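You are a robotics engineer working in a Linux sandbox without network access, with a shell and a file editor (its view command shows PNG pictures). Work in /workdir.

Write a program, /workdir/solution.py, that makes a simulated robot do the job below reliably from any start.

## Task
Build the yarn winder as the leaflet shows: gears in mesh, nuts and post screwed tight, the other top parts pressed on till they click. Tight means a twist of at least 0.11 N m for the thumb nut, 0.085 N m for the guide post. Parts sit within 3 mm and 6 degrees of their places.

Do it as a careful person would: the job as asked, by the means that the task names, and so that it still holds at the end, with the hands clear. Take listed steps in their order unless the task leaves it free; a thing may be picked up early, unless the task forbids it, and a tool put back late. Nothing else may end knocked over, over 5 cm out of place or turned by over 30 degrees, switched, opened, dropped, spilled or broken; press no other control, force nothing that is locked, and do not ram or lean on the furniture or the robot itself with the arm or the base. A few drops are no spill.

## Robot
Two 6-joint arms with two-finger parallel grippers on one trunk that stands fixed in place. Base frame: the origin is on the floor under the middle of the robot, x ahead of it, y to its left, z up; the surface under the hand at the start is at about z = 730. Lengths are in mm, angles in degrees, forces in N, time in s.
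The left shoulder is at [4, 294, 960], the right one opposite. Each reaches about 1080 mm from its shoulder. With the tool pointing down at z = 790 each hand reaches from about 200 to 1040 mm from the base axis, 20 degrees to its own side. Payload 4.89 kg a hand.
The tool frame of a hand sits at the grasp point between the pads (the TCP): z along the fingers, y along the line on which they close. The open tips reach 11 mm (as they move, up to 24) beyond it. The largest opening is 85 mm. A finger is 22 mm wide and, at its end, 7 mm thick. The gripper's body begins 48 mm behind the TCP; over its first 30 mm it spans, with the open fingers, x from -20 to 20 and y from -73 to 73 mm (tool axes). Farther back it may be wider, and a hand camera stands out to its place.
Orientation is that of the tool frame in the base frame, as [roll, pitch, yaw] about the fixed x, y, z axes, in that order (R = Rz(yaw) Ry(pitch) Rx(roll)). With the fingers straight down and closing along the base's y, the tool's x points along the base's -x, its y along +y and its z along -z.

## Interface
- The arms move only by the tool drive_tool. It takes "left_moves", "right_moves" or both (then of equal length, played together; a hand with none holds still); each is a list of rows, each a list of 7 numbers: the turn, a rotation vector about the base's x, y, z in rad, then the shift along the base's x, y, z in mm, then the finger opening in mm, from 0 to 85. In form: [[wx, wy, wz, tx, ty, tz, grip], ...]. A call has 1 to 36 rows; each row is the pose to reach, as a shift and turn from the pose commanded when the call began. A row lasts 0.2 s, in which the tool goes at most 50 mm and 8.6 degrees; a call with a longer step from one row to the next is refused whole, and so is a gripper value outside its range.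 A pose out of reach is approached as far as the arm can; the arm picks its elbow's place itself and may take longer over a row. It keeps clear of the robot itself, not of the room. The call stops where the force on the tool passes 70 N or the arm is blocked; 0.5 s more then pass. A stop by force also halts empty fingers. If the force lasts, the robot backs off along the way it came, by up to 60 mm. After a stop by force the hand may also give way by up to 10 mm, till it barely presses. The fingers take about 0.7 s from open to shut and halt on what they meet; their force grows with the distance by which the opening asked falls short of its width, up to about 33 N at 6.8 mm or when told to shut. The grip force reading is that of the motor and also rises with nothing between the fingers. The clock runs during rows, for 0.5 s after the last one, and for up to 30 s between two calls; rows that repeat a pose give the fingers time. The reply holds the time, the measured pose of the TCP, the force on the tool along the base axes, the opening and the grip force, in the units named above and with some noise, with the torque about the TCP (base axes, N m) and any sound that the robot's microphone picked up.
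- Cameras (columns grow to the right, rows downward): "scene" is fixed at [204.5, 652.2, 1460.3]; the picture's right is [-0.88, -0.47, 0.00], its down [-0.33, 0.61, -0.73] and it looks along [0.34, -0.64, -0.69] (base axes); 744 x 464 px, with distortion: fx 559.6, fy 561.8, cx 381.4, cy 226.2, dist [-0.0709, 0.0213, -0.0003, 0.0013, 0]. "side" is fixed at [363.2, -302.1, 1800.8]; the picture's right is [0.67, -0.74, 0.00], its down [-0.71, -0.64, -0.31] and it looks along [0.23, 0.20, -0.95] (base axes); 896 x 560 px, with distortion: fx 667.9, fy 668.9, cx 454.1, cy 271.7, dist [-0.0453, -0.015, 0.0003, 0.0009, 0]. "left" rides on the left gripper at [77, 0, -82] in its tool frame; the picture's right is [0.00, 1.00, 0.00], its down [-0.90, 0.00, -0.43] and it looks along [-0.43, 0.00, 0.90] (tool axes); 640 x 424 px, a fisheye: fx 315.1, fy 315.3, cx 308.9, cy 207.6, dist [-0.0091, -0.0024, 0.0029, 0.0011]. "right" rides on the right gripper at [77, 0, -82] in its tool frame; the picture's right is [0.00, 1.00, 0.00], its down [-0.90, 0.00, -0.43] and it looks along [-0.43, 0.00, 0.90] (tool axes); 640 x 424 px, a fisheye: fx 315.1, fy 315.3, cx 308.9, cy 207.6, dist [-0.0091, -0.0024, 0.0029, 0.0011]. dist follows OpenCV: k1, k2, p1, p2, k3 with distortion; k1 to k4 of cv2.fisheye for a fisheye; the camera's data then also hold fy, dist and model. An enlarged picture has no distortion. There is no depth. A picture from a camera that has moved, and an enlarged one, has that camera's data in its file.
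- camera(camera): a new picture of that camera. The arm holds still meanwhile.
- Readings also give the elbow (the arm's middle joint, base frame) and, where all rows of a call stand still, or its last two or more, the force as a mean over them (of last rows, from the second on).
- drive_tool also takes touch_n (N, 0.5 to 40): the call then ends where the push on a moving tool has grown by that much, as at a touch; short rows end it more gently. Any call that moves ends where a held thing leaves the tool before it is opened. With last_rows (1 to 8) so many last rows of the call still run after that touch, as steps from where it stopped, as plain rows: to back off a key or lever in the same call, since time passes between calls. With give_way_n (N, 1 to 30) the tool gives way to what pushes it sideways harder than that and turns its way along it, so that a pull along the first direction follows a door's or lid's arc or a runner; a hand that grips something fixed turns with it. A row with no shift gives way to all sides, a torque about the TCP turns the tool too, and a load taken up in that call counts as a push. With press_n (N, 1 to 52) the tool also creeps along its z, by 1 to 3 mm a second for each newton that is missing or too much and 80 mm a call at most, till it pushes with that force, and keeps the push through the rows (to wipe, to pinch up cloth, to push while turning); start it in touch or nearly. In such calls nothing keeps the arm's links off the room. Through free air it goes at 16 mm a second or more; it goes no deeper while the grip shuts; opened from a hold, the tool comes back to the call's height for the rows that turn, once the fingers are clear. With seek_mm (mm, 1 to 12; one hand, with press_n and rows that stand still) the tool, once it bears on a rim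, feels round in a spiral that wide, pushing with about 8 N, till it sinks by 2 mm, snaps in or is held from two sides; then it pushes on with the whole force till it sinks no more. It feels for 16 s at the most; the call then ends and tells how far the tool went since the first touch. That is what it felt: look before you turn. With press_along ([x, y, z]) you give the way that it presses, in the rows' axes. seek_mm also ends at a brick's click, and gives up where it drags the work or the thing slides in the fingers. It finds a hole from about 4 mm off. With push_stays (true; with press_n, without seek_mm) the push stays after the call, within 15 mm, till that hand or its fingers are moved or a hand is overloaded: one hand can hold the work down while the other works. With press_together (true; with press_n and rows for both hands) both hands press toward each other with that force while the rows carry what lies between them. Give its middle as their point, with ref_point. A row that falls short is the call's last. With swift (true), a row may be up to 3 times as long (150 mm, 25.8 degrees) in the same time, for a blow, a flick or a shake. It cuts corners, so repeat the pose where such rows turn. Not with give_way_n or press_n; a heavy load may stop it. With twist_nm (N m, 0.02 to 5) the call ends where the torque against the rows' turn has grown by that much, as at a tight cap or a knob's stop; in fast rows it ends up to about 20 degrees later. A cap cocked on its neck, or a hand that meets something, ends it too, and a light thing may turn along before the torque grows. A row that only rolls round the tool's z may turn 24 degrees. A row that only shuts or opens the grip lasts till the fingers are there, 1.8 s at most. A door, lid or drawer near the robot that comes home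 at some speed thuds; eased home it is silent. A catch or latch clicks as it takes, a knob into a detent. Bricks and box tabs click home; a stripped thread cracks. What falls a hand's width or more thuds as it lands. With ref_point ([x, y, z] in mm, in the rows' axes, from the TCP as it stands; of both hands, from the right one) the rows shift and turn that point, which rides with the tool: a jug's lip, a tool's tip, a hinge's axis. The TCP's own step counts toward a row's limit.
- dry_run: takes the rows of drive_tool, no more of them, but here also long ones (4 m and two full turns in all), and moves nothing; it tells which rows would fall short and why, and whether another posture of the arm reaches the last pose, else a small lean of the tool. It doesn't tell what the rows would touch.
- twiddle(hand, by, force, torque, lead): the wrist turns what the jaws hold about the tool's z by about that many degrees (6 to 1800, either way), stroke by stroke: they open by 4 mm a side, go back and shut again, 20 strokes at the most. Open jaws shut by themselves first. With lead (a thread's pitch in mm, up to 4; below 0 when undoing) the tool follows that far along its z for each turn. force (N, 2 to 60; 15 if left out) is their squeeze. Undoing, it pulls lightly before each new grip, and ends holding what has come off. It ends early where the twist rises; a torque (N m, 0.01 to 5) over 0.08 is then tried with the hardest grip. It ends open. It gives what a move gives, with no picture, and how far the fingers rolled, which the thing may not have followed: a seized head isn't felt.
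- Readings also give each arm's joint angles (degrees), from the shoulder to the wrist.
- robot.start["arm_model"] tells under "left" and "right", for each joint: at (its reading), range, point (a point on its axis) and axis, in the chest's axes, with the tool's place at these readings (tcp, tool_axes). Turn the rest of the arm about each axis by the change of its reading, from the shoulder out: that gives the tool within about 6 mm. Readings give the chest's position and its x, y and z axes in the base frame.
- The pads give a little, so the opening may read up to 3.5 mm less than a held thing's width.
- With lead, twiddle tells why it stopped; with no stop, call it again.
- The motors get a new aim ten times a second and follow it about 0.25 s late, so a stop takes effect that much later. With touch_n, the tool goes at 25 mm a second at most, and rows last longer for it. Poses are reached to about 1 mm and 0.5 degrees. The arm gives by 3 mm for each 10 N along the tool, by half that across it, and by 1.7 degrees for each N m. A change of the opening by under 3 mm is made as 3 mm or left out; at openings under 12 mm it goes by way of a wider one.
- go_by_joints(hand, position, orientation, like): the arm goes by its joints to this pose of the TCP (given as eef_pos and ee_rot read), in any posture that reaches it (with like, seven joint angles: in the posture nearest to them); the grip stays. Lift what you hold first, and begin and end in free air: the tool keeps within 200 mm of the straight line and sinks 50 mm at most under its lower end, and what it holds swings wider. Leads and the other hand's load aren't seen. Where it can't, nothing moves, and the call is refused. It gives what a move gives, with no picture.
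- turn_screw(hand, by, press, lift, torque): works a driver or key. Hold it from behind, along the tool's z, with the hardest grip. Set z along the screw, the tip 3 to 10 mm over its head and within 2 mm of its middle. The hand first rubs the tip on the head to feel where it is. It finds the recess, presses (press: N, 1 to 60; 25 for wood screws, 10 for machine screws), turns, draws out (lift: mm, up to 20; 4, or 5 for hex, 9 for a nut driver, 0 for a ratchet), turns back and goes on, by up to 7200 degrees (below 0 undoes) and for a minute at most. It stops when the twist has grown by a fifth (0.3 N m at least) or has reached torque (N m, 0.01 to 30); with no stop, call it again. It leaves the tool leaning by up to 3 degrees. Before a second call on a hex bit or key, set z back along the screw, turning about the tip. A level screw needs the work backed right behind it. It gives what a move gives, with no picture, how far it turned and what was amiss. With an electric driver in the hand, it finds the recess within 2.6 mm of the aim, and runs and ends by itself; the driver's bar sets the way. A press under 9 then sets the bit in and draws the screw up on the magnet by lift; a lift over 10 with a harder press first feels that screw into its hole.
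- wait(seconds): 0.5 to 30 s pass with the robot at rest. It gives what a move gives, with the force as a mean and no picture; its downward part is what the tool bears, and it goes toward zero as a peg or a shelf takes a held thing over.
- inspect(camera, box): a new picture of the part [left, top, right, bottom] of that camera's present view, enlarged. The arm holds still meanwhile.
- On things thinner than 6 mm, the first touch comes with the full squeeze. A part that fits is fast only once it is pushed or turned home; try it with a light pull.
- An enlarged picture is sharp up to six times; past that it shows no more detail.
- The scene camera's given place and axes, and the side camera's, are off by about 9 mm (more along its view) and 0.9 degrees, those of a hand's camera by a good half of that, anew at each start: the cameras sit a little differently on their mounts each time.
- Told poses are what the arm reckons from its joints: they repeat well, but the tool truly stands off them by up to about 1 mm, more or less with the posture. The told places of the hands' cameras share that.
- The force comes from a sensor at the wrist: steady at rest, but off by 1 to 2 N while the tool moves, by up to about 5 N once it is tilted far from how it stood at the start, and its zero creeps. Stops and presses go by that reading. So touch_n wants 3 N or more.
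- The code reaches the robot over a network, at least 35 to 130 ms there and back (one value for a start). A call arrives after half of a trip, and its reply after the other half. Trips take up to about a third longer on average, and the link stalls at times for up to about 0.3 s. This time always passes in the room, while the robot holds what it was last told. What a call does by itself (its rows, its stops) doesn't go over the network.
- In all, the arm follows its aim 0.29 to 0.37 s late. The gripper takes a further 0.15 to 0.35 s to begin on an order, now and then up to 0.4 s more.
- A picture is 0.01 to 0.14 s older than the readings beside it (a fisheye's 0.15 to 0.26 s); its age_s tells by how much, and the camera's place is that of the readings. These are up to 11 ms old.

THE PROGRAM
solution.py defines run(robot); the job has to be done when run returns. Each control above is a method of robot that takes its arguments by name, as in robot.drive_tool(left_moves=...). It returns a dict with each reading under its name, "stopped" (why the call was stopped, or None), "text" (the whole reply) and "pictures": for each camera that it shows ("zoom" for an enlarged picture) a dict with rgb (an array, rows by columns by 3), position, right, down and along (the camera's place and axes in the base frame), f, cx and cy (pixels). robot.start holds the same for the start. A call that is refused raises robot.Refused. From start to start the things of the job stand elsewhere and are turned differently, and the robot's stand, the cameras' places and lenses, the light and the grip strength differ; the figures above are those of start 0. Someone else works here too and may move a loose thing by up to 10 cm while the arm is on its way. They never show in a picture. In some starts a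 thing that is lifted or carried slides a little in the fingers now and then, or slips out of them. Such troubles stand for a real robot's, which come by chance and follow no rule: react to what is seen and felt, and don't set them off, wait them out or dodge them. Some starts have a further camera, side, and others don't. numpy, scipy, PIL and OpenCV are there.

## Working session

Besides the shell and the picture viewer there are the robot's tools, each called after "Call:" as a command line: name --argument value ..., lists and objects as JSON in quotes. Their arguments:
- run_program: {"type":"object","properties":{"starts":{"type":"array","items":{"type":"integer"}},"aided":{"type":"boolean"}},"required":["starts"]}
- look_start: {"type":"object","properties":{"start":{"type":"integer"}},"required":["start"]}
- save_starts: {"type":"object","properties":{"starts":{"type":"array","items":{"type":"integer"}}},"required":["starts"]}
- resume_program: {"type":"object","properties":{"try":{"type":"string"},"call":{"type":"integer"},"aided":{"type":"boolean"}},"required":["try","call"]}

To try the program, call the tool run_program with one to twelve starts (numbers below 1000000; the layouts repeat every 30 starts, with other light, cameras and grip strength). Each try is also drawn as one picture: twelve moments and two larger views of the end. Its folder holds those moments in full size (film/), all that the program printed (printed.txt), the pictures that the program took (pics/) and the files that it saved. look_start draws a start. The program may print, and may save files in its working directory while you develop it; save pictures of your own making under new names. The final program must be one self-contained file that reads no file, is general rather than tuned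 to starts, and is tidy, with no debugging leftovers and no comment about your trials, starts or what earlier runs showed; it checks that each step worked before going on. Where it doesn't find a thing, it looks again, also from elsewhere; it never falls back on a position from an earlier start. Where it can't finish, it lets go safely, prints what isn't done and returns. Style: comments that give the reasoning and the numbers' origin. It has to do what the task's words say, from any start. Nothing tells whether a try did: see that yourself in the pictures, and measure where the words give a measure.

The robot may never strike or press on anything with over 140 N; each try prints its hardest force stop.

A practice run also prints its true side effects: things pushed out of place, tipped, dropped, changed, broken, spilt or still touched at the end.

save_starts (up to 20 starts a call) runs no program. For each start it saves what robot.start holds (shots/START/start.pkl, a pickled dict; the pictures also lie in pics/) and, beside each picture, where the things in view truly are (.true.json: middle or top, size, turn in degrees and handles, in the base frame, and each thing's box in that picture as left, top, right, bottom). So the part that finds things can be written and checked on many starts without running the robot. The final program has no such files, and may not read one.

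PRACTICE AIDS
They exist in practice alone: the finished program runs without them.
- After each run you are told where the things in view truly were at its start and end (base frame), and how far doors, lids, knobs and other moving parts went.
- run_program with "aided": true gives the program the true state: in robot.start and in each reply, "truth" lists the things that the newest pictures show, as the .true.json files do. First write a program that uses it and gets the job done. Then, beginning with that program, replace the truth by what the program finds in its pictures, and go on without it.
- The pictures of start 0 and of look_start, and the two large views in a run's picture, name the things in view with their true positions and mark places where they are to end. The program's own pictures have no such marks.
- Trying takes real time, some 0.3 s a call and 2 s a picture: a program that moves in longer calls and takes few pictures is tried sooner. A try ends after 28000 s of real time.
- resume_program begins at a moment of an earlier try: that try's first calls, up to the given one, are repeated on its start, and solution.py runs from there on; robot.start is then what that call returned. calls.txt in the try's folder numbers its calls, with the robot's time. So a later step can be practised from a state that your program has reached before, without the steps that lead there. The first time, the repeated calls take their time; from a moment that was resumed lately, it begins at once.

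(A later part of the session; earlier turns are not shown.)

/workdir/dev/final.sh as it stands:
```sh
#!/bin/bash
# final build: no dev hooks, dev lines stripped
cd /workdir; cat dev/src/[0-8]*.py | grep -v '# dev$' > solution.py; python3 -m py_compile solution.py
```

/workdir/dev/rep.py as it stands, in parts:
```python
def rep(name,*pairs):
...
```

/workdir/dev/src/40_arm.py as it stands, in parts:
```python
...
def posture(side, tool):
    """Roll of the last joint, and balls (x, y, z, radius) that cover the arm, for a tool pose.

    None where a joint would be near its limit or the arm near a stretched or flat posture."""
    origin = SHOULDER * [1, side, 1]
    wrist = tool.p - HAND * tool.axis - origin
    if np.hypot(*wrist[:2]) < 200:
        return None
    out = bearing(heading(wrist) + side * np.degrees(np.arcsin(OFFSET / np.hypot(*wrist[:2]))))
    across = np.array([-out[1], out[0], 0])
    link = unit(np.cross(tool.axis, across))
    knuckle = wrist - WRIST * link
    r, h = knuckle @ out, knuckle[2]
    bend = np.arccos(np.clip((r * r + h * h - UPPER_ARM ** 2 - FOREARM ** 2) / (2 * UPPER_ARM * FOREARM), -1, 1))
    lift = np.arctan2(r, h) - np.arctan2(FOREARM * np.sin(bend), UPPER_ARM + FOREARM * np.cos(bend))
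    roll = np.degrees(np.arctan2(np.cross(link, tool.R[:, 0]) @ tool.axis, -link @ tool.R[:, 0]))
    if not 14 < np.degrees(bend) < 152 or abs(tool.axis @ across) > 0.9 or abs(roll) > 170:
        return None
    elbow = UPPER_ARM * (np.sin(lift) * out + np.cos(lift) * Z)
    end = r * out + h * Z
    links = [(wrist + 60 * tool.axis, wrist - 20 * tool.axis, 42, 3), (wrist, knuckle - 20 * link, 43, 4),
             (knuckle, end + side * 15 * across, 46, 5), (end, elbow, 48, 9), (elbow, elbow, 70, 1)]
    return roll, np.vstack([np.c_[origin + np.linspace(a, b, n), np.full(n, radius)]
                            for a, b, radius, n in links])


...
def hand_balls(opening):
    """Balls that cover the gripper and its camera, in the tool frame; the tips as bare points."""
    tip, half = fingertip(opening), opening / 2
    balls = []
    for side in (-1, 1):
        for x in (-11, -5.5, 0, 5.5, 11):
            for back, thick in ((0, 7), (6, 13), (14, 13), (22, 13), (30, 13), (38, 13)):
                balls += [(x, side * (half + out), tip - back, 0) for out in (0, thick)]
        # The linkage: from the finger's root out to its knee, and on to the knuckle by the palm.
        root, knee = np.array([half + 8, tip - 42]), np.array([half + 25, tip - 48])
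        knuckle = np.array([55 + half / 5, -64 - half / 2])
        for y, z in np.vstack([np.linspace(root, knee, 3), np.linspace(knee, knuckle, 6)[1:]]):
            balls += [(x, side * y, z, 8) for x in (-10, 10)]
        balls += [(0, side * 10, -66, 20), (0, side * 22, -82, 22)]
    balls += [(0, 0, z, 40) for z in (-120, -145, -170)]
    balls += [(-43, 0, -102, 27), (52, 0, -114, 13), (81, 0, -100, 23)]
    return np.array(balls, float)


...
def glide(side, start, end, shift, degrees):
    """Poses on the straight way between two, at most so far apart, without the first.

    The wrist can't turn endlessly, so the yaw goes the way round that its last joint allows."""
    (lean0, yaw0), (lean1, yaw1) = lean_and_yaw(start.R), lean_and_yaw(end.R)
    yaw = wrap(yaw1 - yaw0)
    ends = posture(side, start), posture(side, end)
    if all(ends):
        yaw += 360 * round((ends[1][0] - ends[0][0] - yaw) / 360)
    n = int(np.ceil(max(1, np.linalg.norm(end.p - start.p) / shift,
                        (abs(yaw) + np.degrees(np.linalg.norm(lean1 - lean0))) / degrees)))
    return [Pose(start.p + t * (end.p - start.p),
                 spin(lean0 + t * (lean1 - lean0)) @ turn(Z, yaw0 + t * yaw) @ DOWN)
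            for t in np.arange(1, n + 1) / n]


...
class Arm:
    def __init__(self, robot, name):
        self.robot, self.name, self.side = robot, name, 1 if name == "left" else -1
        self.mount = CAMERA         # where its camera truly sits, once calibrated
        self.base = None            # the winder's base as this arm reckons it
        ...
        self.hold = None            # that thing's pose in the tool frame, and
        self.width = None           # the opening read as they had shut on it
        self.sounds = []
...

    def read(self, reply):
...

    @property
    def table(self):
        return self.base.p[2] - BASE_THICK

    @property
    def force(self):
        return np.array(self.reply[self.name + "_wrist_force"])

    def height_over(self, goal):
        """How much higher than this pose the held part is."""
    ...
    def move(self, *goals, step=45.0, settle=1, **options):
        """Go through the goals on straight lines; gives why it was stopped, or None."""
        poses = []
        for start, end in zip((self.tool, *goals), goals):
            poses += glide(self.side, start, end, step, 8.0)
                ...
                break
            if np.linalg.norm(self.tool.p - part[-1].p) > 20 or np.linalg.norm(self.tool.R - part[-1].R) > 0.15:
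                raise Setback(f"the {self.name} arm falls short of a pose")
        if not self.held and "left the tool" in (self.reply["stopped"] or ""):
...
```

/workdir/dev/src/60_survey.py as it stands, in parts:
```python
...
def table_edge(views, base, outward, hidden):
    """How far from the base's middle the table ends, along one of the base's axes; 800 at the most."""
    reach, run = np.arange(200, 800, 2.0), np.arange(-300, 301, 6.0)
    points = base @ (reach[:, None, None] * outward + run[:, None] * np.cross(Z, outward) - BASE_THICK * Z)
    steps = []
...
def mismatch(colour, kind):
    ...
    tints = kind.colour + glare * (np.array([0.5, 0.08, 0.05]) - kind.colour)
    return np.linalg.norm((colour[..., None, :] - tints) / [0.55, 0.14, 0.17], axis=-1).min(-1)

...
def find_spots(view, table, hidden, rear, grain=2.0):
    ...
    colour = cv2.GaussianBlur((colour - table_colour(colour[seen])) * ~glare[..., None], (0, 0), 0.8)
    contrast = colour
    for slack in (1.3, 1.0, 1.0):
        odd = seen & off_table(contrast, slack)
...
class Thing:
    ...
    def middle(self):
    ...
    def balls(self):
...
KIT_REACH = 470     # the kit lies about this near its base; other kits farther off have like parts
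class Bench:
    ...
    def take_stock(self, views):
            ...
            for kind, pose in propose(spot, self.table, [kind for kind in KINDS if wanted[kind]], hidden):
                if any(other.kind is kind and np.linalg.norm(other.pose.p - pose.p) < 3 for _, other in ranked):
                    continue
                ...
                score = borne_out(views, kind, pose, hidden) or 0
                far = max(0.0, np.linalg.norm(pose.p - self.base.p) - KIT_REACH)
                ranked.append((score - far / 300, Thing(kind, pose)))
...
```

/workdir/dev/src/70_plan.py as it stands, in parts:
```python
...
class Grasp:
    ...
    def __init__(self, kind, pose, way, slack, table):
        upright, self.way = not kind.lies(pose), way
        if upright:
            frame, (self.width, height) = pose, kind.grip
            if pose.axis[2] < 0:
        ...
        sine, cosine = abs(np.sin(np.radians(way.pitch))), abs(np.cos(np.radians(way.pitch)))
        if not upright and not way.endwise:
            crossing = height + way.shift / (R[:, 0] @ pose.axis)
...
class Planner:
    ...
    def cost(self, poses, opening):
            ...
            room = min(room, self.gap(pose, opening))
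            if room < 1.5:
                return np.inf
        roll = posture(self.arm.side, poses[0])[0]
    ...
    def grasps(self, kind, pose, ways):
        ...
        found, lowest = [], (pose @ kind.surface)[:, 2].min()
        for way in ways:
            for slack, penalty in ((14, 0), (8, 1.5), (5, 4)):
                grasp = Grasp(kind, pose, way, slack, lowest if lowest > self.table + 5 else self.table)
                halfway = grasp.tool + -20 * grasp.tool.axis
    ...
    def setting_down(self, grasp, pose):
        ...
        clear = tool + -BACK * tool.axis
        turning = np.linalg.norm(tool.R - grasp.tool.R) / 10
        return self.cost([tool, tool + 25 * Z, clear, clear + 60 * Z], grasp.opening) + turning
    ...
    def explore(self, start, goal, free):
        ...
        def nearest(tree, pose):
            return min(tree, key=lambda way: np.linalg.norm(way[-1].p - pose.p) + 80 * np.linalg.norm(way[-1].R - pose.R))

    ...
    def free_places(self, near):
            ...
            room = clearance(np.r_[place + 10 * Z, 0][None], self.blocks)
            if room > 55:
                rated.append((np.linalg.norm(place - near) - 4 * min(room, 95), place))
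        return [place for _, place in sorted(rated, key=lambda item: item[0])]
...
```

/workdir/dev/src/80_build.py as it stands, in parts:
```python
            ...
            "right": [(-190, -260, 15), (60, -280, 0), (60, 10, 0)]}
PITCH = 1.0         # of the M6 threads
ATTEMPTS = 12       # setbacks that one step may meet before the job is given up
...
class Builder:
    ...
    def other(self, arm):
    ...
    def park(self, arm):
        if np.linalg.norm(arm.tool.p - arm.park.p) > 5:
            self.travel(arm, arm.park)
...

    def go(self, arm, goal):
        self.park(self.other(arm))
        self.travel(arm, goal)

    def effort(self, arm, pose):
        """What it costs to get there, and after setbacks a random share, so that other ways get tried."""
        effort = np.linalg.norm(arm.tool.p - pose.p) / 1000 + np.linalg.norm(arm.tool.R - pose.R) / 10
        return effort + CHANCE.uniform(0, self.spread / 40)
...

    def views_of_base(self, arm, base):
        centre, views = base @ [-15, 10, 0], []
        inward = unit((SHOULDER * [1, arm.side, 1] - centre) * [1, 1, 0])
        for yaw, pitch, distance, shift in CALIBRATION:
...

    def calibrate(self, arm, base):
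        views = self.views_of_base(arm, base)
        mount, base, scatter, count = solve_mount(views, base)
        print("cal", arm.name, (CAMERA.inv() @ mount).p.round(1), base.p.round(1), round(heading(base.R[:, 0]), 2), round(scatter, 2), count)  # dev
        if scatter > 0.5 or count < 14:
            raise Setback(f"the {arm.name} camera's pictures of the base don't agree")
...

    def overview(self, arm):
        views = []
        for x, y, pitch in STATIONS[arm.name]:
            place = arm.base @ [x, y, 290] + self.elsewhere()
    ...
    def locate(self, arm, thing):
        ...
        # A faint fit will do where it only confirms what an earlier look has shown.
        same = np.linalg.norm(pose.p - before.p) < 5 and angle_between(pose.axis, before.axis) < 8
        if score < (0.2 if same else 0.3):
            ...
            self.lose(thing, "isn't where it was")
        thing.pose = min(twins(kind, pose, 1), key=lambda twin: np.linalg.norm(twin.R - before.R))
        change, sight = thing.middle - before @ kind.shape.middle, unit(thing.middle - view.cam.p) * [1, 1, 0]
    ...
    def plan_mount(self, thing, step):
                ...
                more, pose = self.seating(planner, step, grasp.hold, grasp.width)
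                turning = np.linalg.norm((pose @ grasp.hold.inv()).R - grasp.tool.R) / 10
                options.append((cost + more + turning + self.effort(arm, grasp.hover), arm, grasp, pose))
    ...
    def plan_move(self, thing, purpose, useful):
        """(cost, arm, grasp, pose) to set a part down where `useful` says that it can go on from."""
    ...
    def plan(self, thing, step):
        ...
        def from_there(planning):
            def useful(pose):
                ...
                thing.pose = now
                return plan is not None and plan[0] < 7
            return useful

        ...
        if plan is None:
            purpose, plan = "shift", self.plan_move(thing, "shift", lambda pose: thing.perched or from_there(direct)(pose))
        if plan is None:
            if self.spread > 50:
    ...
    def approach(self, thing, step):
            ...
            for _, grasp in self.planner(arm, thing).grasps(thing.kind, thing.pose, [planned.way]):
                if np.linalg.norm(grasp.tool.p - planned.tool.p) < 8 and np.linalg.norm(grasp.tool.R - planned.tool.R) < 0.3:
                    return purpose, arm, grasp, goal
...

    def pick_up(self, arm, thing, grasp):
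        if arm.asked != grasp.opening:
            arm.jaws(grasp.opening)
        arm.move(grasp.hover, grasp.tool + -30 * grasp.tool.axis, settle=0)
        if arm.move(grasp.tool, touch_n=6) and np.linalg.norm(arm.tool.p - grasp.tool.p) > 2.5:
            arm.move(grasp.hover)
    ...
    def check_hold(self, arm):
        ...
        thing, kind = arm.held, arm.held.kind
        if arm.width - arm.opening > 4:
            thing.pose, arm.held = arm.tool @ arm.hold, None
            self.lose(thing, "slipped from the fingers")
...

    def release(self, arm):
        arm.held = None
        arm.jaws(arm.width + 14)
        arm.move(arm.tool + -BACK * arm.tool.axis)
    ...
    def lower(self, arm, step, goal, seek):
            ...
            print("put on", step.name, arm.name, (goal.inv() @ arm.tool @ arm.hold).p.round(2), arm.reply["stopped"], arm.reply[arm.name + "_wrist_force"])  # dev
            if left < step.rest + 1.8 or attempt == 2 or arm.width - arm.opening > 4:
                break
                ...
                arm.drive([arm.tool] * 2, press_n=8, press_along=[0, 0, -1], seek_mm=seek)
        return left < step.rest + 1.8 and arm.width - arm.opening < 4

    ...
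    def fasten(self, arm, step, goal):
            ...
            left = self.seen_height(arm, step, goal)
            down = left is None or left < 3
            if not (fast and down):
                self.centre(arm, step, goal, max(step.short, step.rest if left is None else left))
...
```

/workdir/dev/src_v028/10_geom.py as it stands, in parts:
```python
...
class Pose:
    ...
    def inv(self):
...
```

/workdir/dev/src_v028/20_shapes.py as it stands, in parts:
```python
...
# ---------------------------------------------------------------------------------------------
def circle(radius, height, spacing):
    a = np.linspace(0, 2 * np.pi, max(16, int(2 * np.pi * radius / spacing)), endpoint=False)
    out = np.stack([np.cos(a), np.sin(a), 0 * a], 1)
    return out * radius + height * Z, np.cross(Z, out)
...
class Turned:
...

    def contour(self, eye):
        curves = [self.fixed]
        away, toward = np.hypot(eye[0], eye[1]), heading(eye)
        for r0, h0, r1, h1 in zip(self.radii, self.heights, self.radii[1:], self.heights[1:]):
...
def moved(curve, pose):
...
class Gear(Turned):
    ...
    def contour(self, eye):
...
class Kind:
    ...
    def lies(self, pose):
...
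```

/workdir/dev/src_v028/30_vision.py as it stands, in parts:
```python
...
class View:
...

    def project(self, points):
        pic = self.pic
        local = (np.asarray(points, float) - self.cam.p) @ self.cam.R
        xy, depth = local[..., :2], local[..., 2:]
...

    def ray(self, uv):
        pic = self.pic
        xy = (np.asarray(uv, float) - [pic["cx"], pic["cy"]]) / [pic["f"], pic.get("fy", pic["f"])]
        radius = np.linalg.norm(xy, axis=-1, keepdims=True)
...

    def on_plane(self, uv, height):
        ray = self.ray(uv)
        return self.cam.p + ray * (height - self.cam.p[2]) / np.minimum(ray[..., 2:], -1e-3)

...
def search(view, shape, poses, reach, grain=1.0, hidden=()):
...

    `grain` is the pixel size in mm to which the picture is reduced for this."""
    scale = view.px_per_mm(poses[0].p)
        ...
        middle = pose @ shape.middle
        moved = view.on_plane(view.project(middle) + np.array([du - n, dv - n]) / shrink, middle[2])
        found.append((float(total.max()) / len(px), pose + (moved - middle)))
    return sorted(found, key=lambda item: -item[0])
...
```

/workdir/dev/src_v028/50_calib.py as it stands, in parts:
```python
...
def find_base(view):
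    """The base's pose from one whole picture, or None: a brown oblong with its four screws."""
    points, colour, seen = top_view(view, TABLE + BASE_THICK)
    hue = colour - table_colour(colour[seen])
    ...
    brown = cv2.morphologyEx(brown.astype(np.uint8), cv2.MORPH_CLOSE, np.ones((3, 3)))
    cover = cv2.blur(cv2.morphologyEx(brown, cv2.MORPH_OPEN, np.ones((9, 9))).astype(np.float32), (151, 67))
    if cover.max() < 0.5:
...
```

```bash
cd /workdir; python3 - <<'EOF'
exec(open('dev/rep.py').read())
rep('10_geom.py',
'''    @property
    def axis(self):''','''    def apart(self, other):
        return float(np.linalg.norm(self.p - other.p))

    def askew(self, other):
        """How differently two frames are turned: 0.1 for 4 degrees, 2 for a quarter turn, 2.8 for a half."""
        return float(np.linalg.norm(self.R - other.R))

    @property
    def axis(self):''')
rep('30_vision.py',
'''        moved = view.on_plane(view.project(middle) + np.array([du - n, dv - n]) / shrink, middle[2])
        found.append((float(total.max()) / len(px), pose + (moved - middle)))''',
'''        seen = view.on_plane(view.project(middle) + np.array([du - n, dv - n]) / shrink, middle[2])
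        found.append((float(total.max()) / len(px), pose + (seen - middle)))''',
'''    `grain` is the pixel size in mm to which the picture is reduced for this."""''',
'''    The score is the share of the contour that has edges: about 0.6 for a thing in plain view, under
    0.15 for bare table. `grain` is the pixel size in mm to which the picture is reduced for this."""''',
'''    def project(self, points):
        pic''','''    def project(self, points):
        """Pixels of these points, by OpenCV's fisheye model or, in an enlarged picture, a pinhole's."""
        pic''',
'''    def ray(self, uv):
        pic''','''    def ray(self, uv):
        """Directions in which these pixels look; the distortion is so slight that one step undoes it."""
        pic''',
'''    def on_plane(self, uv, height):
''','''    def on_plane(self, uv, height):
        """Where the rays of these pixels meet a level plane."""
''')
rep('20_shapes.py',
'''    def contour(self, eye):
        curves = [self.fixed]''','''    def contour(self, eye):
        """Points and tangents of the edges that show from this place (in its own frame)."""
        curves = [self.fixed]''',
'''def circle(radius, height, spacing):
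''','''def circle(radius, height, spacing):
    """A curve, here and below: points about `spacing` apart, and the tangents at them."""
''',
'''    def contour(self, eye):
        return self.fixed''','''    def contour(self, _eye):
        return self.fixed''')
rep('40_arm.py',
'''    links = [(wrist + 60''','''    # Each link's ends, its radius as it shows in the robot's pictures, and the number of balls.
    links = [(wrist + 60''',
'''    """Balls that cover the gripper and its camera, in the tool frame; the tips as bare points."""''',
'''    """Balls that cover the gripper and its camera, in the tool frame; the tips as bare points.

    The sizes of fingers and body are the data sheet's, the rest is as the hand's pictures show it."""''',
'''        """Go through the goals on straight lines; gives why it was stopped, or None."""''',
'''        """Go through the goals on straight lines; gives why it was stopped, or None.

        Rows stay under the robot's limit of 50 mm and 8.6 degrees; `settle` more let the arm catch up."""''',
'''            if np.linalg.norm(self.tool.p - part[-1].p) > 20 or np.linalg.norm(self.tool.R - part[-1].R) > 0.15:
''','''            # The robot keeps clear of itself without a word. Letting off a 40 N push takes up 12 mm.
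            if self.tool.apart(part[-1]) > 20 or self.tool.askew(part[-1]) > 0.15:
''',
'np.linalg.norm(end.p - start.p) / shift','start.apart(end) / shift')
rep('50_calib.py',
'''    """The base's pose from one whole picture, or None: a brown oblong with its four screws."""
''','''    """The base's pose from one whole picture, or None: a brown oblong with its four screws."""
''',
'''    cover = cv2.blur(''','''    # The share of brown under a window of the base's size, in cells of 2 mm; thin things don't count.
    cover = cv2.blur(''')
rep('60_survey.py',
"reach, run = np.arange(200, 800, 2.0), np.arange(-300, 301, 6.0)","reach, along = np.arange(200, 800, 2.0), np.arange(-300, 301, 6.0)",
"run[:, None] * np.cross","along[:, None] * np.cross",
"np.linalg.norm(other.pose.p - pose.p) < 3 for","other.pose.apart(pose) < 3 for",
"np.linalg.norm(pose.p - self.base.p) - KIT_REACH","pose.apart(self.base) - KIT_REACH",
'''    return np.linalg.norm((colour[..., None, :] - tints)''','''    # Light and shade change the brightness about four times as much as the hue.
    return np.linalg.norm((colour[..., None, :] - tints)''',
'''    contrast = colour
    for slack''','''    # The light varies over the table, so each place is compared with the bare table round it.
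    contrast = colour
    for slack''')
rep('70_plan.py',
'''        upright, self.way = not kind.lies(pose), way
        if upright:''','''        standing, self.way = not kind.lies(pose), way
        if standing:''',
"        if not upright and not way.endwise:","        if not standing and not way.endwise:",
'''        if upright:
            # A slanting''','''        if standing:
            # A slanting''',
"np.linalg.norm(tool.R - grasp.tool.R) / 10","tool.askew(grasp.tool) / 10",
"np.linalg.norm(way[-1].p - pose.p) + 80 * np.linalg.norm(way[-1].R - pose.R))","way[-1].apart(pose) + 80 * way[-1].askew(pose))",
'''        for way in ways:
            for slack''','''        for way in ways:
            # 7 mm beside each pad forgive a rough measurement; in a tight place less must do.
            for slack''',
'''            if room < 1.5:
''','''            if room < 1.5:          # poses are reached to about 1 mm
''',
'''            if room > 55:
''','''            if room > 55:           # half the longest part, and 10 mm
''')
rep('80_build.py',
"np.linalg.norm(arm.tool.p - arm.park.p) > 5","arm.tool.apart(arm.park) > 5",
"np.linalg.norm(arm.tool.p - pose.p) / 1000 + np.linalg.norm(arm.tool.R - pose.R) / 10","arm.tool.apart(pose) / 1000 + arm.tool.askew(pose) / 10",
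"np.linalg.norm(pose.p - before.p) < 5","pose.apart(before) < 5",
"key=lambda twin: np.linalg.norm(twin.R - before.R))","key=before.askew)",
"np.linalg.norm((pose @ grasp.hold.inv()).R - grasp.tool.R) / 10","grasp.tool.askew(pose @ grasp.hold.inv()) / 10",
"np.linalg.norm(grasp.tool.p - planned.tool.p) < 8 and np.linalg.norm(grasp.tool.R - planned.tool.R) < 0.3","grasp.tool.apart(planned.tool) < 8 and grasp.tool.askew(planned.tool) < 0.3",
"np.linalg.norm(arm.tool.p - grasp.tool.p) > 2.5","arm.tool.apart(grasp.tool) > 2.5",
'''            purpose, plan = "shift", self.plan_move(thing, "shift", lambda pose: thing.perched or from_there(direct)(pose))
''','''            purpose = "shift"
            plan = self.plan_move(thing, purpose, lambda pose: thing.perched or from_there(direct)(pose))
''',
'''        if scatter > 0.5 or count < 14:''','''        # The views show up to 32 screws; near half of them must agree, to a picture's half pixel.
        if scatter > 0.5 or count < 14:''',
'''    def pick_up(self, arm, thing, grasp):
''','''    def pick_up(self, arm, thing, grasp):
        """Take a part from just short of it; the last 30 mm go by touch, in case it has been moved."""
''',
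'''    def release(self, arm):
''','''    def release(self, arm):
        """Open the hand and draw it back along its fingers."""
''',
'''        if arm.width - arm.opening > 4:
            thing.pose, arm.held = arm.tool''','''        if arm.emptied:
            thing.pose, arm.held = arm.tool''',
"or attempt == 2 or arm.width - arm.opening > 4:","or attempt == 2 or arm.emptied:",
"return left < step.rest + 1.8 and arm.width - arm.opening < 4","return left < step.rest + SEATED and not arm.emptied",
"if left < step.rest + 1.8 or attempt","if left < step.rest + SEATED or attempt",
"PITCH = 1.0 ","SEATED = 1.8        # the hand knows a held part's height this well\nPITCH = 1.0 ",
"            down = left is None or left < 3\n","            down = left is None or left < 3         # the task's tolerance\n",
'''    def calibrate(self, arm, base):
''','''    def calibrate(self, arm, base):
        """Find where an arm's camera truly sits, and the base as that arm reckons it."""
''',
'''    def overview(self, arm):
''','''    def overview(self, arm):
        """Pictures of this arm's half of the table, from 290 mm over the base."""
''',
'''    def views_of_base(self, arm, base):
''','''    def views_of_base(self, arm, base):
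        """Close pictures of the base from all sides; a place out of reach is drawn toward the shoulder."""
''',
'''    def go(self, arm, goal):
''','''    def go(self, arm, goal):
        """Only one arm works at a time, so the two can't meet."""
''',
'''                return plan is not None and plan[0] < 7
''','''                return plan is not None and plan[0] < 7     # dearer plans have next to no room
''')
rep('40_arm.py',
'''    def height_over(self, goal):''','''    @property
    def emptied(self):
        """Whether the jaws have shut on since they took a part, by more than the pads give."""
        return self.width - self.opening > 4

    def height_over(self, goal):''')
EOF
dev/final.sh; awk 'length>120{print FILENAME":"FNR": "length}' solution.py; grep -n "np.linalg.norm(.*\.R " solution.py; timeout 200 python3 dev/fake.py "[0,3,12]" "[0]"; grep -n "pixel" dev/src/80_build.py
```

```text
97:        return float(np.linalg.norm(self.R - other.R))
0 0 calls 343 shifts 3 cpu 13 []
3 0 calls 365 shifts 4 cpu 13 []
12 0 calls 346 shifts 3 cpu 14 []
123:        # The views show up to 32 screws; near half of them must agree, to a picture's half pixel.
```

```bash
cd /workdir; python3 - <<'EOF'
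exec(open('dev/rep.py').read())
rep('80_build.py',"near half of them must agree, to a picture's half pixel.","near half of them must agree, to half a mm.")
rep('40_arm.py',"self.width = None           #","self.width = 0.0            #")
EOF
dev/final.sh; cp solution.py dev/final_036.py; cp -r dev/src dev/src_v036
```

```text
(no output)
```

Call:
run_program --starts '[20,21,22,23,24,25,26,27,28,29]'

```text
start 20: the program ran to its end; ended at 1488 s after 540 calls; force stops 0; side effects: none; picture: runs/036_start20/film.png
truly, at the start (base frame, mm): gear spacer middle [535.0, -259.0, 735.0], turned 61.0 degrees; gear spacer middle [751.0, -242.0, 735.0], turned -170.0 degrees; gear spacer middle [889.0, -454.0, 735.0], turned -94.0 degrees; large gear middle [657.0, -316.0, 745.0], turned -110.0 degrees; middle gear middle [418.0, -46.0, 741.0], turned -148.0 degrees; small gear middle [792.0, -368.0, 755.0], turned 10.0 degrees; thumb nut middle [799.0, 327.0, 736.0], turned -161.0 degrees; thumb nut middle [812.0, 69.0, 736.0], turned -179.0 degrees; thumb nut middle [817.0, 265.0, 736.0], turned 12.0 degrees; crank handle middle [751.0, 76.0, 741.0], turned 78.0 degrees; yarn platter middle [545.0, 7.0, 738.0], turned 112.0 degrees; winding cone middle [788.0, 190.0, 752.0], turned 162.0 degrees; tension spool middle [815.0, -40.0, 741.0], turned -12.0 degrees; guide post middle [652.0, 220.0, 740.0], turned 73.0 degrees; guide eye middle [722.0, 284.0, 738.0], turned 31.0 degrees
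truly, at the end (base frame, mm): gear spacer middle [670.0, -32.0, 755.0], turned 91.0 degrees; gear spacer middle [670.0, -105.0, 755.0], turned -158.0 degrees; gear spacer middle [670.0, 13.0, 755.0], turned -94.0 degrees; large gear middle [670.0, -105.0, 775.0], turned -94.0 degrees; middle gear middle [670.0, -32.0, 771.0], turned -94.0 degrees; small gear middle [670.0, 14.0, 785.0], turned 27.0 degrees; thumb nut middle [670.0, 13.0, 824.0], turned 169.0 degrees; thumb nut middle [670.0, -32.0, 790.0], turned 152.0 degrees; thumb nut middle [670.0, -105.0, 790.0], turned 13.0 degrees; crank handle middle [668.0, -136.0, 797.0], turned 80.0 degrees; yarn platter middle [670.0, 14.0, 808.0], turned 109.0 degrees; winding cone middle [670.0, 14.0, 850.0], turned -63.0 degrees; tension spool middle [705.0, 102.0, 765.0], turned -12.0 degrees; guide post middle [640.0, 102.0, 791.0], turned -59.0 degrees; guide eye middle [640.0, 102.0, 838.0], turned -89.0 degrees; braiding bobbin middle [605.0, 467.0, 748.0], turned -90.0 degrees
Stopped because the crank handle is on its pin, but doesn't go home. Not done: crank handle on the crank pin.

start 21: the program ran to its end; ended at 1474 s after 563 calls; force stops 0; side effects: none; picture: runs/036_start21/film.png
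truly, at the start (base frame, mm): gear spacer middle [717.0, -253.0, 735.0], turned 10.0 degrees; gear spacer middle [810.0, -435.0, 735.0], turned -163.0 degrees; gear spacer middle [665.0, -222.0, 735.0], turned -174.0 degrees; large gear middle [552.0, -165.0, 745.0], turned 4.0 degrees; middle gear middle [704.0, -325.0, 741.0], turned 155.0 degrees; small gear middle [908.0, -398.0, 755.0], turned 173.0 degrees; thumb nut middle [918.0, -87.0, 736.0], turned 76.0 degrees; thumb nut middle [902.0, -7.0, 736.0], turned 115.0 degrees; thumb nut middle [861.0, 214.0, 736.0], turned -172.0 degrees; crank handle middle [789.0, -273.0, 741.0], turned 5.0 degrees; yarn platter middle [634.0, 241.0, 738.0], turned -11.0 degrees; winding cone middle [639.0, 56.0, 752.0], turned 79.0 degrees; tension spool middle [810.0, -204.0, 741.0], turned -7.0 degrees; guide post middle [956.0, 232.0, 740.0], turned 100.0 degrees; guide eye middle [818.0, 145.0, 738.0], turned -105.0 degrees
truly, at the end (base frame, mm): gear spacer middle [770.0, -32.0, 755.0], turned 10.0 degrees; gear spacer middle [770.0, 13.0, 755.0], turned 176.0 degrees; gear spacer middle [770.0, -105.0, 755.0], turned -173.0 degrees; large gear middle [770.0, -105.0, 775.0], turned -91.0 degrees; middle gear middle [770.0, -32.0, 771.0], turned -160.0 degrees; small gear middle [770.0, 13.0, 785.0], turned -179.0 degrees; thumb nut middle [770.0, -105.0, 789.0], turned 120.0 degrees; thumb nut middle [770.0, -32.0, 790.0], turned 146.0 degrees; thumb nut middle [770.0, 13.0, 824.0], turned -172.0 degrees; crank handle middle [770.0, -136.0, 797.0], turned 72.0 degrees; yarn platter middle [770.0, 13.0, 808.0], turned -26.0 degrees; winding cone middle [770.0, 13.0, 850.0], turned 74.0 degrees; tension spool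 middle [805.0, 102.0, 765.0], turned -137.0 degrees; guide post middle [740.0, 102.0, 791.0], turned -43.0 degrees; guide eye middle [740.0, 102.0, 838.0], turned -89.0 degrees
The yarn winder is built.

start 22: the program ran to its end; ended at 1722 s after 649 calls; force stops 0; side effects: none; picture: runs/036_start22/film.png
truly, at the start (base frame, mm): gear spacer middle [904.0, -341.0, 735.0], turned 32.0 degrees; gear spacer middle [639.0, -378.0, 735.0], turned 146.0 degrees; gear spacer middle [821.0, -108.0, 735.0], turned -99.0 degrees; large gear middle [647.0, -233.0, 745.0], turned -22.0 degrees; middle gear middle [673.0, -485.0, 741.0], turned -123.0 degrees; small gear middle [544.0, -163.0, 755.0], turned 173.0 degrees; thumb nut middle [609.0, 235.0, 736.0], turned -79.0 degrees; thumb nut middle [746.0, 182.0, 736.0], turned -112.0 degrees; thumb nut middle [516.0, 378.0, 736.0], turned -53.0 degrees; crank handle middle [585.0, -22.0, 741.0], turned -174.0 degrees; yarn platter middle [831.0, 281.0, 738.0], turned -94.0 degrees; winding cone middle [496.0, 262.0, 752.0], turned 139.0 degrees; tension spool middle [810.0, -18.0, 741.0], turned 2.0 degrees; guide post middle [812.0, 60.0, 740.0], turned -119.0 degrees; guide eye middle [663.0, 184.0, 738.0], turned 5.0 degrees
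truly, at the end (base frame, mm): gear spacer middle [670.0, 14.0, 755.0], turned 8.0 degrees; gear spacer middle [670.0, -32.0, 755.0], turned 177.0 degrees; gear spacer middle [670.0, -105.0, 755.0], turned -97.0 degrees; large gear middle [670.0, -105.0, 775.0], turned -90.0 degrees; middle gear middle [670.0, -32.0, 771.0], turned -82.0 degrees; small gear middle [670.0, 14.0, 785.0], turned 178.0 degrees; thumb nut middle [670.0, -105.0, 789.0], turned -125.0 degrees; thumb nut middle [670.0, -32.0, 789.0], turned -142.0 degrees; thumb nut middle [670.0, 14.0, 824.0], turned -84.0 degrees; crank handle middle [670.0, -136.0, 797.0], turned 126.0 degrees; yarn platter middle [670.0, 14.0, 808.0], turned -124.0 degrees; winding cone middle [670.0, 14.0, 850.0], turned -54.0 degrees; tension spool middle [705.0, 102.0, 765.0], turned -20.0 degrees; guide post middle [640.0, 102.0, 791.0], turned 50.0 degrees; guide eye middle [640.0, 102.0, 838.0], turned 90.0 degrees; braiding bobbin middle [605.0, 467.0, 748.0], turned -90.0 degrees
The yarn winder is built.

start 23: the program ran to its end; ended at 1649 s after 637 calls; force stops 0; side effects: none; picture: runs/036_start23/film.png
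truly, at the start (base frame, mm): gear spacer middle [688.0, -212.0, 735.0], turned -46.0 degrees; gear spacer middle [522.0, -306.0, 735.0], turned 90.0 degrees; gear spacer middle [675.0, -264.0, 735.0], turned 79.0 degrees; large gear middle [785.0, -253.0, 745.0], turned -29.0 degrees; middle gear middle [603.0, -312.0, 741.0], turned 63.0 degrees; small gear middle [800.0, -391.0, 755.0], turned 83.0 degrees; thumb nut middle [850.0, 158.0, 736.0], turned 115.0 degrees; thumb nut middle [467.0, 89.0, 736.0], turned -151.0 degrees; thumb nut middle [772.0, 155.0, 736.0], turned 146.0 degrees; crank handle middle [729.0, -422.0, 741.0], turned -90.0 degrees; yarn platter middle [576.0, -70.0, 738.0], turned 160.0 degrees; winding cone middle [737.0, 358.0, 752.0], turned 67.0 degrees; tension spool middle [821.0, -82.0, 741.0], turned 92.0 degrees; guide post middle [591.0, 276.0, 740.0], turned 8.0 degrees; guide eye middle [683.0, 242.0, 738.0], turned 143.0 degrees
truly, at the end (base frame, mm): gear spacer middle [720.0, -105.0, 755.0], turned -15.0 degrees; gear spacer middle [720.0, 13.0, 755.0], turned 136.0 degrees; gear spacer middle [720.0, -32.0, 755.0], turned 79.0 degrees; large gear middle [720.0, -105.0, 775.0], turned -89.0 degrees; middle gear middle [720.0, -32.0, 771.0], turned 139.0 degrees; small gear middle [720.0, 14.0, 785.0], turned 91.0 degrees; thumb nut middle [720.0, -105.0, 789.0], turned 117.0 degrees; thumb nut middle [720.0, 13.0, 824.0], turned -157.0 degrees; thumb nut middle [720.0, -32.0, 789.0], turned 177.0 degrees; crank handle middle [720.0, -136.0, 797.0], turned 63.0 degrees; yarn platter middle [720.0, 14.0, 808.0], turned 161.0 degrees; winding cone middle [720.0, 14.0, 850.0], turned -52.0 degrees; tension spool middle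 [755.0, 102.0, 765.0], turned -160.0 degrees; guide post middle [690.0, 102.0, 791.0], turned -84.0 degrees; guide eye middle [690.0, 102.0, 838.0], turned 90.0 degrees; braiding bobbin middle [655.0, 467.0, 748.0], turned -90.0 degrees
The yarn winder is built.

start 24: the program ran to its end; ended at 1589 s after 645 calls; force stops 0; side effects: none; picture: runs/036_start24/film.png
truly, at the start (base frame, mm): gear spacer middle [1035.0, -383.0, 735.0], turned 126.0 degrees; gear spacer middle [890.0, -81.0, 735.0], turned 85.0 degrees; gear spacer middle [968.0, -457.0, 735.0], turned -76.0 degrees; large gear middle [624.0, -412.0, 745.0], turned -155.0 degrees; middle gear middle [770.0, -334.0, 741.0], turned 75.0 degrees; small gear middle [849.0, -437.0, 755.0], turned 68.0 degrees; thumb nut middle [730.0, 229.0, 736.0], turned -50.0 degrees; thumb nut middle [849.0, 84.0, 736.0], turned 166.0 degrees; thumb nut middle [915.0, 36.0, 736.0], turned 172.0 degrees; crank handle middle [891.0, -205.0, 741.0], turned -169.0 degrees; yarn platter middle [757.0, 83.0, 738.0], turned -23.0 degrees; winding cone middle [1035.0, 227.0, 752.0], turned -73.0 degrees; tension spool middle [910.0, -409.0, 741.0], turned 122.0 degrees; guide post middle [606.0, 157.0, 740.0], turned 85.0 degrees; guide eye middle [533.0, 201.0, 738.0], turned 162.0 degrees
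truly, at the end (base frame, mm): gear spacer middle [770.0, -132.0, 755.0], turned 142.0 degrees; gear spacer middle [770.0, -205.0, 755.0], turned 85.0 degrees; gear spacer middle [770.0, -86.0, 755.0], turned -77.0 degrees; large gear middle [770.0, -205.0, 775.0], turned -89.0 degrees; middle gear middle [770.0, -132.0, 771.0], turned 118.0 degrees; small gear middle [770.0, -86.0, 785.0], turned 90.0 degrees; thumb nut middle [770.0, -87.0, 824.0], turned -50.0 degrees; thumb nut middle [770.0, -205.0, 789.0], turned -163.0 degrees; thumb nut middle [770.0, -132.0, 789.0], turned -144.0 degrees; crank handle middle [770.0, -236.0, 797.0], turned 44.0 degrees; yarn platter middle [770.0, -86.0, 808.0], turned -8.0 degrees; winding cone middle [770.0, -86.0, 850.0], turned -67.0 degrees; tension spool middle [805.0, 2.0, 765.0], turned -149.0 degrees; guide post middle [740.0, 2.0, 791.0], turned 16.0 degrees; guide eye middle [740.0, 2.0, 838.0], turned 90.0 degrees
The yarn winder is built.

start 25: the program ran to its end; ended at 1378 s after 519 calls; force stops 0; side effects: none; picture: runs/036_start25/film.png
truly, at the start (base frame, mm): gear spacer middle [548.0, -60.0, 735.0], turned 141.0 degrees; gear spacer middle [425.0, -375.0, 735.0], turned 126.0 degrees; gear spacer middle [825.0, -82.0, 735.0], turned -46.0 degrees; large gear middle [796.0, -325.0, 745.0], turned 108.0 degrees; middle gear middle [648.0, -422.0, 741.0], turned 61.0 degrees; small gear middle [566.0, -199.0, 755.0], turned 139.0 degrees; thumb nut middle [634.0, 345.0, 736.0], turned -65.0 degrees; thumb nut middle [581.0, 58.0, 736.0], turned 133.0 degrees; thumb nut middle [828.0, 99.0, 736.0], turned -33.0 degrees; crank handle middle [763.0, 10.0, 741.0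], turned 178.0 degrees; yarn platter middle [641.0, 252.0, 738.0], turned -94.0 degrees; winding cone middle [393.0, 225.0, 752.0], turned -73.0 degrees; tension spool middle [821.0, -219.0, 741.0], turned -14.0 degrees; guide post middle [791.0, 299.0, 740.0], turned -88.0 degrees; guide eye middle [797.0, 188.0, 738.0], turned -60.0 degrees; braiding bobbin middle [605.0, 467.0, 748.0], turned -90.0 degrees
truly, at the end (base frame, mm): gear spacer middle [670.0, -105.0, 755.0], turned 141.0 degrees; gear spacer middle [670.0, 13.0, 755.0], turned 127.0 degrees; gear spacer middle [670.0, -32.0, 755.0], turned -1.0 degrees; large gear middle [670.0, -105.0, 775.0], turned -89.0 degrees; middle gear middle [670.0, -32.0, 771.0], turned 76.0 degrees; small gear middle [670.0, 14.0, 785.0], turned 151.0 degrees; thumb nut middle [670.0, 13.0, 824.0], turned -66.0 degrees; thumb nut middle [670.0, -32.0, 789.0], turned -166.0 degrees; thumb nut middle [670.0, -105.0, 789.0], turned -94.0 degrees; crank handle middle [670.0, -136.0, 797.0], turned 117.0 degrees; yarn platter middle [670.0, 14.0, 808.0], turned -123.0 degrees; winding cone middle [670.0, 14.0, 850.0], turned -59.0 degrees; tension spool middle [705.0, 102.0, 765.0], turned -77.0 degrees; guide post middle [640.0, 102.0, 791.0], turned 17.0 degrees; guide eye middle [640.0, 102.0, 838.0], turned 90.0 degrees; braiding bobbin middle [605.0, 467.0, 748.0], turned -90.0 degrees
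The yarn winder is built.

start 26: the program ran to its end; ended at 1637 s after 637 calls; force stops 0; side effects: none; picture: runs/036_start26/film.png
truly, at the start (base frame, mm): gear spacer middle [848.0, -75.0, 735.0], turned -114.0 degrees; gear spacer middle [800.0, -84.0, 735.0], turned -32.0 degrees; gear spacer middle [841.0, -316.0, 735.0], turned 29.0 degrees; large gear middle [726.0, -318.0, 745.0], turned -80.0 degrees; middle gear middle [464.0, -209.0, 741.0], turned -51.0 degrees; small gear middle [580.0, -403.0, 755.0], turned 131.0 degrees; thumb nut middle [642.0, 37.0, 736.0], turned 58.0 degrees; thumb nut middle [853.0, 13.0, 736.0], turned -131.0 degrees; thumb nut middle [995.0, 162.0, 736.0], turned 132.0 degrees; crank handle middle [633.0, -158.0, 741.0], turned -93.0 degrees; yarn platter middle [787.0, 191.0, 738.0], turned 49.0 degrees; winding cone middle [664.0, 286.0, 752.0], turned 116.0 degrees; tension spool middle [753.0, -501.0, 741.0], turned 89.0 degrees; guide post middle [656.0, 184.0, 740.0], turned -147.0 degrees; guide eye middle [464.0, -132.0, 738.0], turned -119.0 degrees
truly, at the end (base frame, mm): gear spacer middle [720.0, -132.0, 755.0], turned -84.0 degrees; gear spacer middle [720.0, -205.0, 755.0], turned -33.0 degrees; gear spacer middle [720.0, -87.0, 755.0], turned 44.0 degrees; large gear middle [720.0, -205.0, 775.0], turned -89.0 degrees; middle gear middle [720.0, -132.0, 771.0], turned -20.0 degrees; small gear middle [720.0, -87.0, 785.0], turned 151.0 degrees; thumb nut middle [720.0, -132.0, 789.0], turned 141.0 degrees; thumb nut middle [720.0, -205.0, 789.0], turned -101.0 degrees; thumb nut middle [720.0, -87.0, 824.0], turned 133.0 degrees; crank handle middle [720.0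, -236.0, 797.0], turned 25.0 degrees; yarn platter middle [720.0, -87.0, 808.0], turned 34.0 degrees; winding cone middle [720.0, -87.0, 850.0], turned -55.0 degrees; tension spool middle [755.0, 2.0, 765.0], turned -104.0 degrees; guide post middle [690.0, 2.0, 791.0], turned 16.0 degrees; guide eye middle [690.0, 2.0, 838.0], turned 90.0 degrees; braiding bobbin middle [655.0, 367.0, 748.0], turned -90.0 degrees
The yarn winder is built.

start 27: the program ran to its end; ended at 1337 s after 498 calls; force stops 0; side effects: none; picture: runs/036_start27/film.png
truly, at the start (base frame, mm): gear spacer middle [558.0, -2.0, 735.0], turned 130.0 degrees; gear spacer middle [589.0, -446.0, 735.0], turned 169.0 degrees; gear spacer middle [856.0, -463.0, 735.0], turned 49.0 degrees; large gear middle [440.0, -351.0, 745.0], turned 4.0 degrees; middle gear middle [758.0, -532.0, 741.0], turned 94.0 degrees; small gear middle [800.0, -336.0, 755.0], turned -11.0 degrees; thumb nut middle [748.0, -45.0, 736.0], turned -171.0 degrees; thumb nut middle [755.0, 51.0, 736.0], turned 25.0 degrees; thumb nut middle [582.0, 74.0, 736.0], turned -93.0 degrees; crank handle middle [590.0, -249.0, 741.0], turned -109.0 degrees; yarn platter middle [670.0, 258.0, 738.0], turned -179.0 degrees; winding cone middle [852.0, 366.0, 752.0], turned -120.0 degrees; tension spool middle [559.0, -178.0, 741.0], turned -9.0 degrees; guide post middle [654.0, 162.0, 740.0], turned -55.0 degrees; guide eye middle [434.0, 50.0, 738.0], turned -178.0 degrees
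truly, at the end (base frame, mm): gear spacer middle [670.0, -155.0, 755.0], turned 130.0 degrees; gear spacer middle [670.0, -82.0, 755.0], turned -161.0 degrees; gear spacer middle [670.0, -36.0, 755.0], turned 47.0 degrees; large gear middle [670.0, -155.0, 775.0], turned -89.0 degrees; middle gear middle [670.0, -82.0, 771.0], turned 120.0 degrees; small gear middle [670.0, -36.0, 785.0], turned 3.0 degrees; thumb nut middle [670.0, -82.0, 789.0], turned -112.0 degrees; thumb nut middle [670.0, -155.0, 789.0], turned 87.0 degrees; thumb nut middle [670.0, -36.0, 824.0], turned -108.0 degrees; crank handle middle [670.0, -186.0, 797.0], turned 33.0 degrees; yarn platter middle [670.0, -36.0, 808.0], turned 166.0 degrees; winding cone middle [670.0, -36.0, 850.0], turned -16.0 degrees; tension spool middle [705.0, 52.0, 765.0], turned -12.0 degrees; guide post middle [640.0, 52.0, 791.0], turned 61.0 degrees; guide eye middle [640.0, 52.0, 838.0], turned -89.0 degrees; braiding bobbin middle [605.0, 417.0, 748.0], turned -90.0 degrees
The yarn winder is built.

start 28: the program ran to its end; ended at 1504 s after 564 calls; force stops 0; side effects: none; picture: runs/036_start28/film.png
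truly, at the start (base frame, mm): gear spacer middle [701.0, -334.0, 735.0], turned -179.0 degrees; gear spacer middle [516.0, -426.0, 735.0], turned -123.0 degrees; gear spacer middle [764.0, -414.0, 735.0], turned -65.0 degrees; large gear middle [454.0, -134.0, 745.0], turned 137.0 degrees; middle gear middle [869.0, -292.0, 741.0], turned -92.0 degrees; small gear middle [442.0, -330.0, 755.0], turned -64.0 degrees; thumb nut middle [746.0, 77.0, 736.0], turned 108.0 degrees; thumb nut middle [480.0, 296.0, 736.0], turned -106.0 degrees; thumb nut middle [865.0, 253.0, 736.0], turned -115.0 degrees; crank handle middle [747.0, -144.0, 741.0], turned -66.0 degrees; yarn platter middle [469.0, 72.0, 738.0], turned 12.0 degrees; winding cone middle [759.0, 255.0, 752.0], turned 80.0 degrees; tension spool middle [739.0, -38.0, 741.0], turned -75.0 degrees; guide post middle [663.0, 322.0, 740.0], turned -153.0 degrees; guide eye middle [717.0, 136.0, 738.0], turned 70.0 degrees
truly, at the end (base frame, mm): gear spacer middle [620.0, -105.0, 755.0], turned -163.0 degrees; gear spacer middle [620.0, -33.0, 755.0], turned -78.0 degrees; gear spacer middle [620.0, 14.0, 755.0], turned 10.0 degrees; large gear middle [620.0, -105.0, 775.0], turned -89.0 degrees; middle gear middle [620.0, -32.0, 771.0], turned -42.0 degrees; small gear middle [620.0, 14.0, 785.0], turned -60.0 degrees; thumb nut middle [620.0, -32.0, 789.0], turned 68.0 degrees; thumb nut middle [620.0, -105.0, 789.0], turned -134.0 degrees; thumb nut middle [620.0, 14.0, 824.0], turned 141.0 degrees; crank handle middle [620.0, -136.0, 797.0], turned 17.0 degrees; yarn platter middle [620.0, 14.0, 808.0], turned 15.0 degrees; winding cone middle [620.0, 14.0, 850.0], turned -16.0 degrees; tension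 spool middle [655.0, 102.0, 765.0], turned 0.0 degrees; guide post middle [590.0, 102.0, 791.0], turned 2.0 degrees; guide eye middle [590.0, 102.0, 838.0], turned 91.0 degrees; braiding bobbin middle [555.0, 467.0, 748.0], turned -90.0 degrees
The yarn winder is built.

start 29: the program ran to its end; ended at 1513 s after 572 calls; force stops 0; side effects: none; picture: runs/036_start29/film.png
truly, at the start (base frame, mm): gear spacer middle [569.0, -153.0, 735.0], turned -89.0 degrees; gear spacer middle [889.0, -162.0, 735.0], turned -69.0 degrees; gear spacer middle [857.0, -284.0, 735.0], turned 161.0 degrees; large gear middle [836.0, -481.0, 745.0], turned -114.0 degrees; middle gear middle [724.0, -279.0, 741.0], turned 15.0 degrees; small gear middle [691.0, -381.0, 755.0], turned -9.0 degrees; thumb nut middle [693.0, -18.0, 736.0], turned 66.0 degrees; thumb nut middle [855.0, 239.0, 736.0], turned -135.0 degrees; thumb nut middle [895.0, 423.0, 736.0], turned -96.0 degrees; crank handle middle [797.0, -328.0, 741.0], turned 102.0 degrees; yarn platter middle [582.0, 4.0, 738.0], turned -78.0 degrees; winding cone middle [779.0, 161.0, 752.0], turned -169.0 degrees; tension spool middle [772.0, -196.0, 741.0], turned -54.0 degrees; guide post middle [886.0, -50.0, 740.0], turned -64.0 degrees; guide eye middle [747.0, 292.0, 738.0], turned 174.0 degrees
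truly, at the end (base frame, mm): gear spacer middle [770.0, -33.0, 755.0], turned -74.0 degrees; gear spacer middle [770.0, -105.0, 755.0], turned -69.0 degrees; gear spacer middle [770.0, 14.0, 755.0], turned 159.0 degrees; large gear middle [770.0, -105.0, 775.0], turned -89.0 degrees; middle gear middle [770.0, -32.0, 771.0], turned 57.0 degrees; small gear middle [770.0, 13.0, 785.0], turned 0.0 degrees; thumb nut middle [770.0, -32.0, 789.0], turned 128.0 degrees; thumb nut middle [770.0, -105.0, 789.0], turned 165.0 degrees; thumb nut middle [770.0, 13.0, 824.0], turned -65.0 degrees; crank handle middle [770.0, -136.0, 797.0], turned 53.0 degrees; yarn platter middle [770.0, 13.0, 808.0], turned -92.0 degrees; winding cone middle [770.0, 13.0, 850.0], turned 80.0 degrees; tension spool middle [805.0, 102.0, 765.0], turned -150.0 degrees; guide post middle [740.0, 102.0, 791.0], turned -68.0 degrees; guide eye middle [740.0, 102.0, 838.0], turned 91.0 degrees
The yarn winder is built.
```

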